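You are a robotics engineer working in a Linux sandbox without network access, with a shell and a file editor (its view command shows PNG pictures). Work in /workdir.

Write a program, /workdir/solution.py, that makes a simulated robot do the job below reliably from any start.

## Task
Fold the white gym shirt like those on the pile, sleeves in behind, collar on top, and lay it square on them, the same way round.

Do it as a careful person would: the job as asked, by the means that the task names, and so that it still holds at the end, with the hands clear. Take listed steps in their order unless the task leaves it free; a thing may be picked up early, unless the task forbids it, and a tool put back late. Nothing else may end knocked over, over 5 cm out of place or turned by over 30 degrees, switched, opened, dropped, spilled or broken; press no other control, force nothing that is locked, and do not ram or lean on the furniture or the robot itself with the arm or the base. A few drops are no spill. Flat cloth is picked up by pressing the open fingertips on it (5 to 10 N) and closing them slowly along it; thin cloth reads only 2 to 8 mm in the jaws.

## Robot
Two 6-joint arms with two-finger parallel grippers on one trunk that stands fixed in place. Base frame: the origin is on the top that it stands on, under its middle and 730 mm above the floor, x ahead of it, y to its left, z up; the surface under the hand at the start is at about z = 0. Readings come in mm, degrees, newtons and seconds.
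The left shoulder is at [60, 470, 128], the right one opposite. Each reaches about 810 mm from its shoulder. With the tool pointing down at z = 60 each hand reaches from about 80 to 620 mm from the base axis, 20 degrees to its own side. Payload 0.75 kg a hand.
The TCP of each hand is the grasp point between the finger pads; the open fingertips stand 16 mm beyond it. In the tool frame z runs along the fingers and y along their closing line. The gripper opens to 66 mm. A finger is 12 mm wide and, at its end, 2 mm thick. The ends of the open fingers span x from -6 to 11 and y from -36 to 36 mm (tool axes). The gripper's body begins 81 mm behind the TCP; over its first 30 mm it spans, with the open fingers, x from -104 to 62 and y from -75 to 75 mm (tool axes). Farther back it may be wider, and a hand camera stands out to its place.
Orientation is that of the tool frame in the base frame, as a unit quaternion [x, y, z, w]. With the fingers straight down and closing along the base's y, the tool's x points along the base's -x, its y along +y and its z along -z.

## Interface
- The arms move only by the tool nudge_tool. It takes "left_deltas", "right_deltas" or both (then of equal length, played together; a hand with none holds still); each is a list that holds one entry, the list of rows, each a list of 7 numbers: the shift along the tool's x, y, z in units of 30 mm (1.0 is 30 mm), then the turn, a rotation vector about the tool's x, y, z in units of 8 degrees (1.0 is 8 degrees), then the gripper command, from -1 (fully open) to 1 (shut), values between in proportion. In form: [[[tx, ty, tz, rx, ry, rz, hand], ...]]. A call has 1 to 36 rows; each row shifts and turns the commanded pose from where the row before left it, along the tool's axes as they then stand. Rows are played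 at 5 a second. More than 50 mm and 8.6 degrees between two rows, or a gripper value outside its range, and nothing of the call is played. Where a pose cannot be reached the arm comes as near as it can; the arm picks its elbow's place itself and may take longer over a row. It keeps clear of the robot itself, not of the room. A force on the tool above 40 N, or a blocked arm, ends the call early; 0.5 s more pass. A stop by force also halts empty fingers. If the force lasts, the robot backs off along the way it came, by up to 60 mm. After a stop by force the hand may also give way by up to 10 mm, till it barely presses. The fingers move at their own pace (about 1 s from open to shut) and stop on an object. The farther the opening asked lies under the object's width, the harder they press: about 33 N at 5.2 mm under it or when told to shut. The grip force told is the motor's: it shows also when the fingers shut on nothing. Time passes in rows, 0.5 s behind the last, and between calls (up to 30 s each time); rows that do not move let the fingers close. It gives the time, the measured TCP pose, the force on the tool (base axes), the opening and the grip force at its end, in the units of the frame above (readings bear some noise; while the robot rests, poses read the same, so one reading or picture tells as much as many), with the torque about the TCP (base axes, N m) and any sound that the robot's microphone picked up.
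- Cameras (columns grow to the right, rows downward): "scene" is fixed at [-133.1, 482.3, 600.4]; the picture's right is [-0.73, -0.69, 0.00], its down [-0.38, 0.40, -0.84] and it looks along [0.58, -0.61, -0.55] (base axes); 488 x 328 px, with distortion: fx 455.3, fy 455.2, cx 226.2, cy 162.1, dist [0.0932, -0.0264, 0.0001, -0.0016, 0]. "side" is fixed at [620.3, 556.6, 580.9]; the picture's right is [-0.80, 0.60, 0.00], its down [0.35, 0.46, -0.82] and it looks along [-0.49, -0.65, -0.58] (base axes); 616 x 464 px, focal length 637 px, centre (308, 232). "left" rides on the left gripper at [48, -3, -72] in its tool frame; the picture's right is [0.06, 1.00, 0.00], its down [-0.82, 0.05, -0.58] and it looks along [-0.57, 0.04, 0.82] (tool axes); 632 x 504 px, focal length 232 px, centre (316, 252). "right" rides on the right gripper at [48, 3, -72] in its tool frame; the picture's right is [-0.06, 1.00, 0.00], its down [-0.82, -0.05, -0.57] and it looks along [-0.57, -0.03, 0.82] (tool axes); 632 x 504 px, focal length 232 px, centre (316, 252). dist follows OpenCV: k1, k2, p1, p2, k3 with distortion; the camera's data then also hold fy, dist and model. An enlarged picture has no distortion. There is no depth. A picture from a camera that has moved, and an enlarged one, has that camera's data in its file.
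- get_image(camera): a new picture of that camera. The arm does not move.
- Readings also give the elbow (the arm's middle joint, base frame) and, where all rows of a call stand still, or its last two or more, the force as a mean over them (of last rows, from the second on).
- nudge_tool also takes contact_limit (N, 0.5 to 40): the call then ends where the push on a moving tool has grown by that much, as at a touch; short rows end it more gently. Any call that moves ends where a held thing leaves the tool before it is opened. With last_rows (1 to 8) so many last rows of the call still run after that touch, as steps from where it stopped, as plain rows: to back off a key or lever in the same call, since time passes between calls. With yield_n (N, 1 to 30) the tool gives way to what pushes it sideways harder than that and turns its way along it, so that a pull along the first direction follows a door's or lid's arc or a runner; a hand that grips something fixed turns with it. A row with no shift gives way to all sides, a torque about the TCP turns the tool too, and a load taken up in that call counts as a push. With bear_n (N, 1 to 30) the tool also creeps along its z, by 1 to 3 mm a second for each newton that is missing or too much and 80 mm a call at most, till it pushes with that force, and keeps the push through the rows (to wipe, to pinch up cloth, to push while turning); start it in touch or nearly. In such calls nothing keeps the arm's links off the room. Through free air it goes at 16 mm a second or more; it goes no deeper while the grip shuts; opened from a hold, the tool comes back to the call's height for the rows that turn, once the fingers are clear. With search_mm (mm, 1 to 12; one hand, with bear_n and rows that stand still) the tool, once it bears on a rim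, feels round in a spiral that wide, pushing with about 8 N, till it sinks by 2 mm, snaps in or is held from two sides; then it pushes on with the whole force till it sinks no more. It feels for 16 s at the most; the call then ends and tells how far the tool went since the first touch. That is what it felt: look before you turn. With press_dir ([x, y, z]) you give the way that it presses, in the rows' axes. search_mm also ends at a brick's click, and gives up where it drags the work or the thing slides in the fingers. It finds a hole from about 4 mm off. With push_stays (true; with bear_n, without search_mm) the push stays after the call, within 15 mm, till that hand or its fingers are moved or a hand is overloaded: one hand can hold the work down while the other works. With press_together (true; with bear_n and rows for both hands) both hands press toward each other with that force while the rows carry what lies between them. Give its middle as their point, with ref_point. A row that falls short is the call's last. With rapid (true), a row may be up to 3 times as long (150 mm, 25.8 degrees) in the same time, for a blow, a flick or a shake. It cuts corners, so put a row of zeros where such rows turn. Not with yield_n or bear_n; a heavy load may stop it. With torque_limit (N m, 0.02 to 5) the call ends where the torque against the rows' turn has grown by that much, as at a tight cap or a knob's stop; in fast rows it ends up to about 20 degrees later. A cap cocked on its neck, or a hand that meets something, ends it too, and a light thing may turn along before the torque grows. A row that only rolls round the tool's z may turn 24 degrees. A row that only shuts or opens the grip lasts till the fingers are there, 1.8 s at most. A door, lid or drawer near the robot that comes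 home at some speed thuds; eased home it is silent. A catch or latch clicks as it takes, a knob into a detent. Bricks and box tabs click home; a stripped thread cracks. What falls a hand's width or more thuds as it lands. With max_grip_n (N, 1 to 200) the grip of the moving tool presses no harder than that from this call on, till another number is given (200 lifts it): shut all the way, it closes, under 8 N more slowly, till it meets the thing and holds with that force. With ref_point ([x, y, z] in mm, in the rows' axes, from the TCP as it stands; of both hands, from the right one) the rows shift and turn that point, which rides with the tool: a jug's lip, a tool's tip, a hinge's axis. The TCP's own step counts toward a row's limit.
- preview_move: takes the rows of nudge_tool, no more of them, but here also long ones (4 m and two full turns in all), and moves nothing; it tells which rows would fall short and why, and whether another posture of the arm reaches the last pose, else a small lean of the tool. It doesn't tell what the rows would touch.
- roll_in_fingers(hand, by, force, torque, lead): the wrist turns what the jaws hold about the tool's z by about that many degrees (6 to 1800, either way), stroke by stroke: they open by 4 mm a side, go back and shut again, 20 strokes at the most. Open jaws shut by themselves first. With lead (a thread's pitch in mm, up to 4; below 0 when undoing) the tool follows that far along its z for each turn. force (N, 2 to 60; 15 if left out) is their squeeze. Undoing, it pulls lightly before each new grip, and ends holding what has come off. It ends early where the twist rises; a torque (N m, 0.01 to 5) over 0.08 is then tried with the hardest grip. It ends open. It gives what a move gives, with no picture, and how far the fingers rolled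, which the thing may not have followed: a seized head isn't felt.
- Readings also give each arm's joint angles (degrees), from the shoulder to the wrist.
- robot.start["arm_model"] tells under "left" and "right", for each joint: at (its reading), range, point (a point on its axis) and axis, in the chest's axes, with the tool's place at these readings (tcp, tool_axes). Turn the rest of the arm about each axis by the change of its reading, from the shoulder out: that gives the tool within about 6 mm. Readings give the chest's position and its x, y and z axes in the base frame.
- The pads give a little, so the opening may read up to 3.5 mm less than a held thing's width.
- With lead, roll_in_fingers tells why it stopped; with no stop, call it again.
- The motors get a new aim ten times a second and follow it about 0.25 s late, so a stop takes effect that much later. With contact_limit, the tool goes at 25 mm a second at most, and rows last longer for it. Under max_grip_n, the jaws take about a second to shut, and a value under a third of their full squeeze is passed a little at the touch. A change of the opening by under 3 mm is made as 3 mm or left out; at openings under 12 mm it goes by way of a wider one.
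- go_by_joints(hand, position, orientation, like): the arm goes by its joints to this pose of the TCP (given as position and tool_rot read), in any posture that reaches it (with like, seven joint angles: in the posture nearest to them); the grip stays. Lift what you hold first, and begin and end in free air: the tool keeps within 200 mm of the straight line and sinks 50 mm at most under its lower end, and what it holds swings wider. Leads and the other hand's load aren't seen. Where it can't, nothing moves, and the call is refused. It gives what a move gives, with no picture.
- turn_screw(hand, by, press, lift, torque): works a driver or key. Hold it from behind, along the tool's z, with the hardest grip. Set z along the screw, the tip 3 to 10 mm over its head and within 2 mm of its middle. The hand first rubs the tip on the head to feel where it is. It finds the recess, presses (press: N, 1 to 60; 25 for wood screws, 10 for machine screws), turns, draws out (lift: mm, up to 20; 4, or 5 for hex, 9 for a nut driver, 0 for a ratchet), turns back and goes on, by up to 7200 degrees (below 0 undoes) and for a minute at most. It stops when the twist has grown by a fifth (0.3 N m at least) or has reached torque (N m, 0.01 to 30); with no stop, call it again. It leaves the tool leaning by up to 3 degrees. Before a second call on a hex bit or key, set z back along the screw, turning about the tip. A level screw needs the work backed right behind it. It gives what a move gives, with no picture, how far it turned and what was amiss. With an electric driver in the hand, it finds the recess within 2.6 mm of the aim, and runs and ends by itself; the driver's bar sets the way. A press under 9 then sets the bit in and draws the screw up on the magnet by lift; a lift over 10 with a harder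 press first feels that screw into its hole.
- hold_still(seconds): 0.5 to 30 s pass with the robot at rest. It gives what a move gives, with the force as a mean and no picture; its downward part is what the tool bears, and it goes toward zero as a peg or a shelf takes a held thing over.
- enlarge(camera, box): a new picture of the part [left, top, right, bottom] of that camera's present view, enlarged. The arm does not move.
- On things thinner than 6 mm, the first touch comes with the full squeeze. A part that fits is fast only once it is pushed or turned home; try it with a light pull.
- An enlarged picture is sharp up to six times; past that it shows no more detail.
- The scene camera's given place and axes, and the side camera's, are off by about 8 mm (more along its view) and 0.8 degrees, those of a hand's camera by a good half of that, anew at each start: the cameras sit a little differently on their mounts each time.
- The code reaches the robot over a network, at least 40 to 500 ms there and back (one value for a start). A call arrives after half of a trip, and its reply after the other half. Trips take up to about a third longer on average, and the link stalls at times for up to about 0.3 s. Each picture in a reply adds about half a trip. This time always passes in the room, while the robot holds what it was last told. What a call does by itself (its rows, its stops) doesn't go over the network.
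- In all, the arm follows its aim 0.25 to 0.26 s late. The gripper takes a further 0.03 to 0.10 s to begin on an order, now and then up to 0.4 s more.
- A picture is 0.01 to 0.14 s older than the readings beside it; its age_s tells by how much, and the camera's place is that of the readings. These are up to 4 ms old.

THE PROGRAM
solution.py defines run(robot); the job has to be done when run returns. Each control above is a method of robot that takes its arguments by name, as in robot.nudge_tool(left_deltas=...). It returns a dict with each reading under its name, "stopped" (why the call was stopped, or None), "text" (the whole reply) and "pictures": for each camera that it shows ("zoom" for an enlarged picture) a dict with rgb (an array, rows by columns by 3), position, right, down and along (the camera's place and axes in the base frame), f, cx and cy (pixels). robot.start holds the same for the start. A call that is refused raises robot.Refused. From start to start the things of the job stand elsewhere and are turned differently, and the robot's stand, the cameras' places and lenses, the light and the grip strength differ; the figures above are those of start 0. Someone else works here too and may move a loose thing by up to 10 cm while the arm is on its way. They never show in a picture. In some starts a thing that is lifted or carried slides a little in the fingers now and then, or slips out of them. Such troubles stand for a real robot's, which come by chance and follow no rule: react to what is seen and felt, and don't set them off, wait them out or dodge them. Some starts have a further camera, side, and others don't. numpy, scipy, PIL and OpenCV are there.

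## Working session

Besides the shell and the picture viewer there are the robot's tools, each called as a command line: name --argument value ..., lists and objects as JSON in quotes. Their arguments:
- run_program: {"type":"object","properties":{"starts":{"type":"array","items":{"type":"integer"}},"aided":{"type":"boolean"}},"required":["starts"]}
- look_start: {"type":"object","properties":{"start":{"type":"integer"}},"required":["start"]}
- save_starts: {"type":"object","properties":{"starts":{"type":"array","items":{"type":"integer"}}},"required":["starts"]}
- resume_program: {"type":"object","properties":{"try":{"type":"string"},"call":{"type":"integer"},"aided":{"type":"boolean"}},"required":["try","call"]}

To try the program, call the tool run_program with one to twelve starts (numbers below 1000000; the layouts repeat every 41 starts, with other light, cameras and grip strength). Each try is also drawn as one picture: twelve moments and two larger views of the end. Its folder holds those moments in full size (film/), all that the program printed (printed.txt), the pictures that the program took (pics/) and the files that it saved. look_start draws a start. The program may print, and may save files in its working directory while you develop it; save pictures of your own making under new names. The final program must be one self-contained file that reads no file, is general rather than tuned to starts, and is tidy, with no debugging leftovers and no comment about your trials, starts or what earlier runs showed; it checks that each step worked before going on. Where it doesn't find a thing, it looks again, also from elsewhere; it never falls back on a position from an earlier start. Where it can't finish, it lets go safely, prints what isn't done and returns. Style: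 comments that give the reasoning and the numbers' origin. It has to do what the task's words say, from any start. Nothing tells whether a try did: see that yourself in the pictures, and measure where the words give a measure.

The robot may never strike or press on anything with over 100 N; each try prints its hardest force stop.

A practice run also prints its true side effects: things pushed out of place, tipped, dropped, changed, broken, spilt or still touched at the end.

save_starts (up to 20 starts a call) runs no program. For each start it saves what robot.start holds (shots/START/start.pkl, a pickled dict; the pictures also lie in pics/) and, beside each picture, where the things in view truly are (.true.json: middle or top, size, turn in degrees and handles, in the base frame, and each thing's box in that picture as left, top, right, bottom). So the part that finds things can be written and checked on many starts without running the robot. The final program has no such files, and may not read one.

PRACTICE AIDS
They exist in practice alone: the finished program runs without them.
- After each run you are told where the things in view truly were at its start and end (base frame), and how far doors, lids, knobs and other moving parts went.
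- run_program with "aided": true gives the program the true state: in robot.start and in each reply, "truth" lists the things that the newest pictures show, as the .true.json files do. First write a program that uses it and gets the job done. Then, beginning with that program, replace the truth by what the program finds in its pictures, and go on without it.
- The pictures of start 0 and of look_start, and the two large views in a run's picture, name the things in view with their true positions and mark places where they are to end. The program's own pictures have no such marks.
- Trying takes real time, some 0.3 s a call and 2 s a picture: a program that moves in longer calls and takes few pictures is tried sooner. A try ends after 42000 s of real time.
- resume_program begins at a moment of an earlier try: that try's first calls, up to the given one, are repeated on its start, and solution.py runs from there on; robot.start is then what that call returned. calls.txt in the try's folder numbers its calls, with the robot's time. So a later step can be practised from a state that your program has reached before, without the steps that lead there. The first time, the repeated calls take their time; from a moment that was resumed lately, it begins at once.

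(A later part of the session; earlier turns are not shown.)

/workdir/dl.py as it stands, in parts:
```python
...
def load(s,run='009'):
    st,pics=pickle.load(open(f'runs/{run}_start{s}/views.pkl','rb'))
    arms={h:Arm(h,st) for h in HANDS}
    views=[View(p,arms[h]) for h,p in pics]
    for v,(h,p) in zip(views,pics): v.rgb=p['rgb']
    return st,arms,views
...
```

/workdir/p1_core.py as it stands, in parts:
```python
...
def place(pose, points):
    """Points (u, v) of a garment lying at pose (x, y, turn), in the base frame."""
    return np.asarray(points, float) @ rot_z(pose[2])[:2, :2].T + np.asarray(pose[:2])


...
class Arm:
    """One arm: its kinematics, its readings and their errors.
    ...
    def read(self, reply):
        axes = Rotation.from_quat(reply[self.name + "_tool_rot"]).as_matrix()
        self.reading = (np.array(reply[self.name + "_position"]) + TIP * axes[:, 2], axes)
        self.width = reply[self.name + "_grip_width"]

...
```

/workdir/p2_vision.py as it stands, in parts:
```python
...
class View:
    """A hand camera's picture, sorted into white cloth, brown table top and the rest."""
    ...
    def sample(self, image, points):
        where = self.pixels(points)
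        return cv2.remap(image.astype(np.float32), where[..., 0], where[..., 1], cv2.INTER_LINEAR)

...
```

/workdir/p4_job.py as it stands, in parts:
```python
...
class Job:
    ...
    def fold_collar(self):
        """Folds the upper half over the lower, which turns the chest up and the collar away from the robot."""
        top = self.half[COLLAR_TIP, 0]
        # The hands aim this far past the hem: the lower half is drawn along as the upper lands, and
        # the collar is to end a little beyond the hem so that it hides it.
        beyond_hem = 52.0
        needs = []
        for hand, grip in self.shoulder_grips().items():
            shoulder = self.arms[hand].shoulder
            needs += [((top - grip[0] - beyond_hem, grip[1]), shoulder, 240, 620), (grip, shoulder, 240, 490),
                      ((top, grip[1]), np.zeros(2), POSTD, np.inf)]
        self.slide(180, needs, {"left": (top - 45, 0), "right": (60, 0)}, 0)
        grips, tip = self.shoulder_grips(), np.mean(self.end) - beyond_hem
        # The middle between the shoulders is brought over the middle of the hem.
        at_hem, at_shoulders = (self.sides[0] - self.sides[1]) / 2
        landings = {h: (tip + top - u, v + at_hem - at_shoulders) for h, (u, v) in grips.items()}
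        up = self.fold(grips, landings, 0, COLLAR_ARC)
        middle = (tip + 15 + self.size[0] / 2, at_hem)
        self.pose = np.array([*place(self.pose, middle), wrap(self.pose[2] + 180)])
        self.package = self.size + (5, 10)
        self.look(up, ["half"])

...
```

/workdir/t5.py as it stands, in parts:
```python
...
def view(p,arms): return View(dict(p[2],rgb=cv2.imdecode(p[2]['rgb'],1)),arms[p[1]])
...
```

```bash
cd /workdir; sed -i 's/np.zeros(2), POSTD, np.inf)/np.zeros(2), 170, np.inf)/' p4_job.py; sed -n '/^def top_shift/,/^def /p' p2_vision.py; sed -n '/^class View/,/^def /p' p2_vision.py; sed -n '/^def find_pile/,/^def /p' p2_vision.py
```

```text
def top_shift(view_before, pose_before, view, pose, free_to):
    """How far the pile lies short of pose, toward its folded end, by the print and the edges on its top.

    The brightness along it, up to u = free_to, is compared with that in an earlier view."""
    u, shifts = np.arange(-190.0, 100.0), np.arange(-6, 70)
    strip = np.stack(np.meshgrid(u, np.arange(-40, 11, 2.0)), -1)     # the part that no finger hides
    lights = [w.sample(w.light, np.dstack([place(p, strip), np.full(strip.shape[:2], PILE_TOP)]))
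              for w, p in ((view_before, pose_before), (view, pose))]
    seen = ndimage.binary_erosion((lights[1].min(0) > 0) & (u < free_to), iterations=6)
    before, now = (ndimage.gaussian_filter1d(light.mean(0), 2.5, order=1) for light in lights)
    moved = np.array([np.roll(before, -shift)[seen] for shift in shifts])
    match = moved @ now[seen] / (np.linalg.norm(moved, axis=1) * np.linalg.norm(now[seen]) + 1e-9)
    return float(shifts[match.argmax()]) if match.max() > 0.7 else 0.0


class Table:
    """Where the table's top is free, and how high all else has to be passed."""

    # The post at the origin and the arms' feet, with their radii as the pictures show them.
    POST, FOOT = 55.0, 110.0
    THING = 80.0        # pictures from above give no heights: other things count as high as a basket
    TALL = 600.0        # the post, and the wall that the table's far edge stands against
    DROP = 1.0          # past its other edges a hand may go, but no cloth

    def __init__(self, views, shoulders):
        wood = votes(views, 0.0)[1] > 0.5
        labels, count = ndimage.label(ndimage.binary_opening(wood, np.ones((5, 5))))
        largest = labels == 1 + np.argmax(np.bincount(labels.ravel(), minlength=count + 2)[1:])
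        corners = np.vstack([PLAN_POINTS[largest]] + [(PLAN_X, s[1]) for s in shoulders])
        self.top = plan_mask(cv2.convexHull(corners.astype(np.float32))[:, 0])
        self.fixed = np.where(self.top, 0.0, self.DROP)
        self.far = corners[:, 0].max()
        self.fixed[~self.top & (PLAN_POINTS[..., 0] > self.far - 60)] = self.TALL
        self.fixed[ndimage.binary_opening((sum(view.plan(view.thing, 0.0) for view in views) > 0.5) & ~wood,
                                          np.ones((3, 3)))] = self.THING
        self.fixed[np.linalg.norm(PLAN_POINTS, axis=2) < self.POST] = self.TALL
        for shoulder in shoulders:
            self.fixed[np.linalg.norm(PLAN_POINTS - shoulder[:2], axis=2) < self.FOOT] = self.THING
        self.set_pile(None)

    def set_pile(self, polygon):
        self.height = self.fixed if polygon is None else np.where(plan_mask(polygon), PILE_TOP, self.fixed)
        free = self.height == 0
        self.distance = CELL * (ndimage.distance_transform_edt(free) - ndimage.distance_transform_edt(~free))
        self.height = ndimage.maximum_filter(self.height, 7)

    def room(self, points):
        """Distance to the nearest obstacle; below 0 inside one."""
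        return self.distance[cell_of(points)]

    def headroom(self, tip, axes):
        """How far the gripper's body stays over the table and what stands on it."""
        body = tip + BODY @ axes.T
        return (body[:, 2] - self.height[cell_of(body)]).min()
class View:
    """A hand camera's picture, sorted into white cloth, brown table top and the rest."""

    def __init__(self, picture, arm):
        self.arm = arm
        self.f, self.centre = picture["f"], np.array([picture["cx"], picture["cy"]])
        axes = np.c_[picture["right"], picture["down"], picture["along"]] @ arm.mount[1].T
        axes = Rotation.from_matrix(axes).as_matrix()
        self.angles = arm.angles(picture["position"] - axes @ arm.mount[0], axes)
        self._sort(picture["rgb"].astype(np.float32))

    def camera(self, errors=None):
        errors = self.arm.errors if errors is None else errors
        return self.arm.camera(self.arm.links(self.angles + errors[:6])[2], errors)

    def pixels(self, points):
        """Columns and rows of base frame points; far off the picture for those behind it."""
        position, axes = self.camera()
        local = (points - position) @ axes
        return np.where(local[..., 2:] > 1, self.f * local[..., :2] / np.maximum(local[..., 2:], 1)
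                        + self.centre - 0.5, -1e4).astype(np.float32)

    def sample(self, image, points):
        where = self.pixels(points)
        return cv2.remap(image.astype(np.float32), where[..., 0], where[..., 1], cv2.INTER_LINEAR)

    def plan(self, image, z):
        """An image of this view as it falls on the level z."""
        return self.sample(image, np.dstack([PLAN_POINTS, np.full(PLAN_SHAPE, z)]))

    def shows(self, points, z):
        """Which points on the level z are in the picture, not hidden and near enough to be sharp."""
        points = np.c_[points, np.full(len(points), z)]
        near = np.linalg.norm(points - self.camera()[0], axis=1) < 2.5 * self.f
        return near & (self.sample(self.clear, points[None])[0] > 0.9)

    def _sort(self, rgb):
        # Exposure and colour cast differ, so all is judged against the cloth's own white: the
        # brightest part of what lies well within the arms' reach, which leaves out walls and floor.
        smooth = cv2.GaussianBlur(rgb, (0, 0), 1.0) + 3.0
        reach = at_height((0, 0), 0) + np.dstack([PLAN_POINTS[35:165:2, 65:295:2], np.zeros((65, 115))])
        seen = self.sample(smooth, reach).reshape(-1, 3)
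        seen = seen[seen[:, 0] > 0]
        if len(seen) < 50:
            seen = smooth.reshape(-1, 3)
        least = seen.min(1)
        white = np.median(seen[least >= 0.8 * np.percentile(least, 99)], axis=0)
        self.light = smooth[..., 2] / white[2]
        warmth = smooth[..., 0] / white[0] / self.light
        # Against that white the wood has 1.5 to 2 times as much red as blue, the black robot and
        # shaded cloth about as much; the robot stays under a third of the brightness.
        self.cloth = (self.light > 0.45) & (warmth > 0.8) & (warmth < 1.2)
        self.table = ndimage.binary_opening((warmth > 1.27) & (self.light < 0.5)
                                            & (smooth[..., 0] > 0.13 * white[0]), np.ones((3, 3)))
        self.clear = ndimage.binary_erosion(ndimage.binary_closing(self.cloth | self.table, iterations=3),
                                            iterations=7)
        # Glare turns the wood grey or white but never blue or green: that is some other thing.
        green = smooth[..., 1] / white[1] / (self.light * (1 + warmth) / 2)
        self.thing = ndimage.binary_opening(((warmth < 0.75) | (np.abs(green - 1) > 0.3))
                                            & (smooth / white > 0.2).any(2), np.ones((3, 3)))
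        self._trace(cv2.GaussianBlur(rgb[..., 2], (0, 0), 0.7))

    def _trace(self, blue):
        """Finds, to a part of a pixel, the edges where cloth ends on bare table."""
        mask = self.cloth.astype(np.uint8)
        outlines = cv2.findContours(mask, cv2.RETR_EXTERNAL, cv2.CHAIN_APPROX_NONE)[0]
        points = np.vstack([np.zeros((0, 2), int)] + [c[::3, 0] for c in outlines if len(c) > 40])
        slope = np.gradient(cv2.GaussianBlur(mask.astype(np.float32), (0, 0), 2.0))
        out = -np.c_[slope[1][points[:, 1], points[:, 0]], slope[0][points[:, 1], points[:, 0]]]
        out /= np.linalg.norm(out, axis=1, keepdims=True) + 1e-9

        def across(image, offsets):
            where = points[:, None] + offsets[None, :, None] * out[:, None]
            return ndimage.map_coordinates(image, [where[..., 1], where[..., 0]], order=1)

        offsets = np.arange(-3.0, 4.1, 0.5)
        profile = across(blue, offsets)
        low, high = profile[:, -3:].mean(1, keepdims=True), profile[:, :3].mean(1, keepdims=True)
        edge = offsets[0] - 0.25 + 0.5 * np.clip((profile - low) / np.maximum(high - low, 1), 0, 1).sum(1)
        good = (across(self.table.astype(np.float32), np.array([4.0, 6.0])).min(1) > 0.5) & (high > 1.5 * low)[:, 0]
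        pixels = (points + edge[:, None] * out)[good] + 0.5
        self.rays = np.c_[(pixels - self.centre) / self.f, np.ones(len(pixels))]
        self.outward = np.c_[out[good] / self.f, np.zeros(len(pixels))]

    def edge_points(self, z, errors=None, rays=None):
        """The edges as they fall on the level z, and the mm that a pixel spans there."""
        position, axes = self.camera(errors)
        way = (self.rays if rays is None else rays) @ axes.T
        depth = (z - position[2]) / np.minimum(way[:, 2], -0.05)
        return position[:2] + way[:, :2] * depth[:, None], depth * np.linalg.norm(way, axis=1) / self.f


def votes(views, z):
def find_pile(views, half, near, radius, size=None, without=None):
    """The pose (middle, turn toward the collar) and the size of the pile's top shirt, or None."""
    # Unless it is known, a shirt folded in half and to a little over half its width is looked for.
    guess = (half[COLLAR_TIP, 0] / 2, 1.1 * half[HEM, 1]) if size is None else size
    pose, cover = search(views, pile_outline(half, *guess), PILE_RIM, np.arange(0, 180, 6), near, radius, without)
    if cover < 0.3:
        return None
    # The neck's ribbing and opening make the collar's end the darker one.
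    patch = np.stack(np.meshgrid(np.linspace(0.25, 0.37, 6) * guess[0], np.linspace(-30, 30, 12)), -1)
    darker = 0.0
    for view in views:
        ends = [np.dstack([place(pose, way * patch), np.full(patch.shape[:2], PILE_TOP)]) for way in (1, -1)]
        if min(view.sample(view.cloth, end).mean() for end in ends) > 0.7:
            darker += view.sample(view.light, ends[1]).mean() - view.sample(view.light, ends[0]).mean()
    pose[2] = wrap(pose[2] + (0 if darker > 0 else 180))
    give = 10.0 if size is None else 0.1
    values, borne = fit_outline(views, lambda p: place(p, pile_outline(half, *p[3:])), np.r_[pose, guess],
                                np.array([50, 50, 20, give, give]), PILE_RIM, (16, 10, 6, 5))
    return (values[:3], values[3:]) if borne > 0.4 else None


def top_shift(view_before, pose_before, view, pose, free_to):
```

```bash
cd /workdir; cat > t21.py <<'E'
import sys,pickle,glob,re
exec(''.join(open(f).read() for f in ('p1_core.py','p2_vision.py')))
def marks(view,pose,z,half):
    g=np.stack(np.meshgrid(np.arange(-half[0],half[0],2.0)-15,np.arange(-half[1],half[1],2.0)),-1)
    light=view.sample(view.light,np.dstack([place(pose,g),np.full(g.shape[:2],z)]))
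    return ndimage.gaussian_filter(1-light/(ndimage.grey_closing(light,5)+1e-6),1.5)
def likeness(a,pa,za,b,pb,zb):
    t=marks(a,pa,za,(40,54))
    return max(cv2.matchTemplate(marks(b,pb+(0,0,turn),zb,(70,84)),t,cv2.TM_CCOEFF_NORMED).max() for turn in range(-12,13,4))
for d in sorted(sum((glob.glob(f'runs/{r}*') for r in sys.argv[1:]),[])):
    try: st,err,pics=pickle.load(open(f'{d}/views.pkl','rb'))
    except Exception: continue
    arm=Arm('right',st); arm.errors=err['right']; L=open(d+'/log.txt').read().split('\n'); ms=[]; last=None; bare=None
    for l in L:
        m=re.match(r'\s+#(\d+) pic right',l)
        if m: last=int(m.group(1))
        if l.startswith('measure') and l.count('[')==3: ms.append((last,np.array(re.findall(r'\[([^\]]*)\]',l)[2].split(),float)[:3]))
        if l.startswith('pile '): bare=(last,np.array(re.findall(r'\[([^\]]*)\]',l)[1].split(),float))
    if len(ms)<2: continue
    def V(n): p=[p for p in pics if p[0]==n][0][2]; return View(dict(p,rgb=cv2.imdecode(p['rgb'],1)),arm)
    n,cam,p,J,T=[p for p in pics if p[1]=='right'][-1]; fin=V(n); pb=V(bare[0])
    print(d[5:],'smooth-final %.2f'%likeness(V(ms[1][0]),ms[1][1],22,fin,J['pile'],64),'pile-final %.2f'%likeness(pb,bare[1],42,fin,J['pile'],64),'pile-smooth %.2f'%likeness(pb,bare[1],42,V(ms[1][0]),ms[1][1],22),'pile-folded %.2f'%likeness(pb,bare[1],42,V(ms[0][0]),ms[0][1],22),flush=True)
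E
python3 t21.py 042 044 046 047 054 056
```

```text
042_start156187 smooth-final 0.75 pile-final 0.65 pile-smooth 0.75 pile-folded 0.70
042_start214815 smooth-final 0.64 pile-final 0.69 pile-smooth 0.61 pile-folded 0.48
042_start335362 smooth-final 0.79 pile-final 0.59 pile-smooth 0.76 pile-folded 0.71
042_start338673 smooth-final 0.77 pile-final 0.75 pile-smooth 0.73 pile-folded 0.67
042_start347270 smooth-final 0.81 pile-final 0.74 pile-smooth 0.72 pile-folded 0.63
042_start43057 smooth-final 0.77 pile-final 0.64 pile-smooth 0.71 pile-folded 0.64
042_start485770 smooth-final 0.92 pile-final 0.78 pile-smooth 0.75 pile-folded 0.60
042_start503581 smooth-final 0.81 pile-final 0.65 pile-smooth 0.57 pile-folded 0.59
042_start629648 smooth-final 0.79 pile-final 0.72 pile-smooth 0.69 pile-folded 0.70
042_start634292 smooth-final 0.65 pile-final 0.64 pile-smooth 0.70 pile-folded 0.67
042_start716192 smooth-final 0.86 pile-final 0.66 pile-smooth 0.74 pile-folded 0.68
042_start73774 smooth-final 0.62 pile-final 0.55 pile-smooth 0.72 pile-folded 0.53
044_start112366 smooth-final 0.61 pile-final 0.54 pile-smooth 0.73 pile-folded 0.69
044_start199707 smooth-final 0.84 pile-final 0.75 pile-smooth 0.69 pile-folded 0.65
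044_start355583 smooth-final 0.80 pile-final 0.72 pile-smooth 0.71 pile-folded 0.52
044_start4709 smooth-final 0.69 pile-final 0.70 pile-smooth 0.57 pile-folded 0.59
044_start503581 smooth-final 0.89 pile-final 0.75 pile-smooth 0.74 pile-folded 0.68
044_start505439 smooth-final 0.84 pile-final 0.71 pile-smooth 0.70 pile-folded 0.65
044_start53579 smooth-final 0.55 pile-final 0.43 pile-smooth 0.70 pile-folded 0.65
044_start629648 smooth-final 0.65 pile-final 0.72 pile-smooth 0.64 pile-folded 0.51
044_start635908 smooth-final 0.85 pile-final 0.71 pile-smooth 0.72 pile-folded 0.70
044_start655741 smooth-final 0.70 pile-final 0.74 pile-smooth 0.68 pile-folded 0.58
044_start775007 smooth-final 0.93 pile-final 0.75 pile-smooth 0.76 pile-folded 0.51
044_start792035 smooth-final 0.82 pile-final 0.71 pile-smooth 0.74 pile-folded 0.66
046_start153130 smooth-final 0.00 pile-final 0.00 pile-smooth 0.73 pile-folded 0.57
046_start211732 smooth-final 0.81 pile-final 0.68 pile-smooth 0.71 pile-folded 0.67
046_start335595 smooth-final 0.71 pile-final 0.63 pile-smooth 0.70 pile-folded 0.63
046_start347270 smooth-final 0.88 pile-final 0.75 pile-smooth 0.74 pile-folded 0.72
046_start40007 smooth-final 0.78 pile-final 0.70 pile-smooth 0.61 pile-folded 0.65
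046_start43057 smooth-final 0.83 pile-final 0.69 pile-smooth 0.74 pile-folded 0.69
046_start485770 smooth-final 0.00 pile-final 0.00 pile-smooth 0.72 pile-folded 0.55
046_start505439 smooth-final 0.69 pile-final 0.59 pile-smooth 0.68 pile-folded 0.52
046_start626596 smooth-final 0.80 pile-final 0.57 pile-smooth 0.71 pile-folded 0.64
046_start629648 smooth-final 0.85 pile-final 0.67 pile-smooth 0.64 pile-folded 0.60
046_start713140 smooth-final 0.86 pile-final 0.69 pile-smooth 0.65 pile-folded 0.56
047_start349936 smooth-final 0.81 pile-final 0.61 pile-smooth 0.67 pile-folded 0.59
047_start465544 smooth-final 0.86 pile-final 0.70 pile-smooth 0.74 pile-folded 0.62
047_start476792 smooth-final 0.81 pile-final 0.64 pile-smooth 0.56 pile-folded 0.52
047_start523431 smooth-final 0.77 pile-final 0.67 pile-smooth 0.77 pile-folded 0.70
047_start531311 smooth-final 0.71 pile-final 0.71 pile-smooth 0.74 pile-folded 0.61
047_start582045 smooth-final 0.84 pile-final 0.75 pile-smooth 0.64 pile-folded 0.62
047_start613582 smooth-final 0.75 pile-final 0.61 pile-smooth 0.65 pile-folded 0.60
047_start692555 smooth-final 0.61 pile-final 0.59 pile-smooth 0.72 pile-folded 0.70
047_start747893 smooth-final 0.92 pile-final 0.74 pile-smooth 0.74 pile-folded 0.65
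047_start770944 smooth-final 0.76 pile-final 0.70 pile-smooth 0.65 pile-folded 0.64
047_start831077 smooth-final 0.89 pile-final 0.73 pile-smooth 0.72 pile-folded 0.66
047_start88074 smooth-final 0.81 pile-final 0.72 pile-smooth 0.74 pile-folded 0.65
054_start188796 smooth-final 0.74 pile-final 0.65 pile-smooth 0.67 pile-folded 0.61
054_start298336 smooth-final 0.72 pile-final 0.74 pile-smooth 0.69 pile-folded 0.57
054_start404376 smooth-final 0.79 pile-final 0.67 pile-smooth 0.76 pile-folded 0.73
054_start447529 smooth-final 0.81 pile-final 0.67 pile-smooth 0.68 pile-folded 0.61
054_start515160 smooth-final 0.78 pile-final 0.66 pile-smooth 0.63 pile-folded 0.49
054_start517430 smooth-final 0.80 pile-final 0.66 pile-smooth 0.78 pile-folded 0.71
054_start603935 smooth-final 0.74 pile-final 0.64 pile-smooth 0.72 pile-folded 0.65
054_start653028 smooth-final 0.74 pile-final 0.74 pile-smooth 0.67 pile-folded 0.64
054_start659094 smooth-final 0.70 pile-final 0.67 pile-smooth 0.68 pile-folded 0.68
054_start751172 smooth-final 0.91 pile-final 0.71 pile-smooth 0.79 pile-folded 0.65
054_start779808 smooth-final 0.42 pile-final 0.36 pile-smooth 0.61 pile-folded 0.43
056_start188796 smooth-final 0.80 pile-final 0.65 pile-smooth 0.59 pile-folded 0.44
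056_start298336 smooth-final 0.89 pile-final 0.72 pile-smooth 0.67 pile-folded 0.58
056_start404376 smooth-final 0.80 pile-final 0.64 pile-smooth 0.75 pile-folded 0.60
056_start447529 smooth-final 0.82 pile-final 0.68 pile-smooth 0.73 pile-folded 0.70
056_start593820 smooth-final 0.88 pile-final 0.73 pile-smooth 0.77 pile-folded 0.60
056_start603935 smooth-final 0.81 pile-final 0.73 pile-smooth 0.68 pile-folded 0.64
056_start653028 smooth-final 0.88 pile-final 0.71 pile-smooth 0.74 pile-folded 0.66
056_start747893 smooth-final 0.82 pile-final 0.73 pile-smooth 0.69 pile-folded 0.70
056_start751172 smooth-final 0.83 pile-final 0.74 pile-smooth 0.70 pile-folded 0.57
056_start770944 smooth-final 0.90 pile-final 0.76 pile-smooth 0.75 pile-folded 0.69
056_start779808 smooth-final 0.76 pile-final 0.63 pile-smooth 0.64 pile-folded 0.55
056_start88074 smooth-final 0.78 pile-final 0.57 pile-smooth 0.42 pile-folded 0.34
```

```bash
cd /workdir && ls && cat build.py && python3 build.py && awk 'length>120 {print FILENAME": "FNR": "length}' p1_core.py p2_vision.py p3_plan.py p4_job.py && wc -l p*.py
```

```text
__pycache__
bk.py
build.py
dev.py
dl.py
e1.py
e2.py
e3.py
e4.py
e5.py
fv.py
geo0.py
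geo1.py
geo2.py
geo3.py
geo4.py
geo5.py
geo6.py
hv.py
hz.py
lg.py
lib0.py
lib1.py
lib2.py
ls.sh
lv.py
mk.sh
mock.py
mont.py
ob.py
old_carry.py
old_dev_run024.py
old_p3_run013.py
old_p3_run020.py
old_p3_run022.py
old_p3_run024.py
old_p3_run054.py
old_p4_run012.py
old_p4_run013.py
old_p4_run014.py
old_p4_run019.py
old_p4_run020.py
old_p4_run022.py
old_p4_run024.py
old_p4_run039.py
old_p4_run044.py
old_p4_run054.py
p1_core.py
p2_vision.py
p3_plan.py
p4_job.py
pics
pk.py
pk2.py
pl.py
rb.py
rs.sh
runs
rv.py
rw.py
shots
show.py
sl.py
solution.py
start0
sv.py
sv2.py
t1.py
t10.py
t11.py
t12.py
t13.py
t14.py
t15.py
t16.py
t17.py
t18.py
t19.py
t2.py
t20.py
t21.py
t3.py
t4.py
t5.py
t6.py
t7.py
t8.py
t9.py
t_.py
t_a.py
t_b.py
tl.py
tools_overview.py
tr.sh
tx.sh
ty.sh
v
variants.py
# usage: build.py [final]  -> solution.py = parts (+ dev + variants from variants.py)
import pickle,sys
parts=''.join(open(f).read() for f in ('p1_core.py','p2_vision.py','p3_plan.py','p4_job.py'))
if sys.argv[1:]==['final']:
    open('solution.py','w').write(''.join(l for l in parts.splitlines(True) if not l.rstrip().endswith('# DEV'))); sys.exit()
ns={}; exec(open('variants.py').read(),ns)
keys={}
for s,v in ns['VAR'].items():
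    d=pickle.load(open(f'shots/{s}/start.pkl','rb')); keys[(d['left_position'][0],d['right_position'][1])]=v
src=parts+open('dev.py').read()+f"""
VAR={keys!r}
_run2=run
def run(robot):
    v=VAR.get((robot.start['left_position'][0],robot.start['right_position'][1]),''); print(v)
    exec({ns.get('ALL','')!r}, globals()); exec(v, globals())
    _run2(robot)
"""
open('solution.py','w').write(src); print(list(ns['VAR']))
[]
p4_job.py: 218: 139
p4_job.py: 262: 122
p4_job.py: 333: 331
p4_job.py: 546: 131
  310 p1_core.py
  343 p2_vision.py
  196 p3_plan.py
  697 p4_job.py
   27 pk.py
   24 pk2.py
   18 pl.py
 1615 total
```

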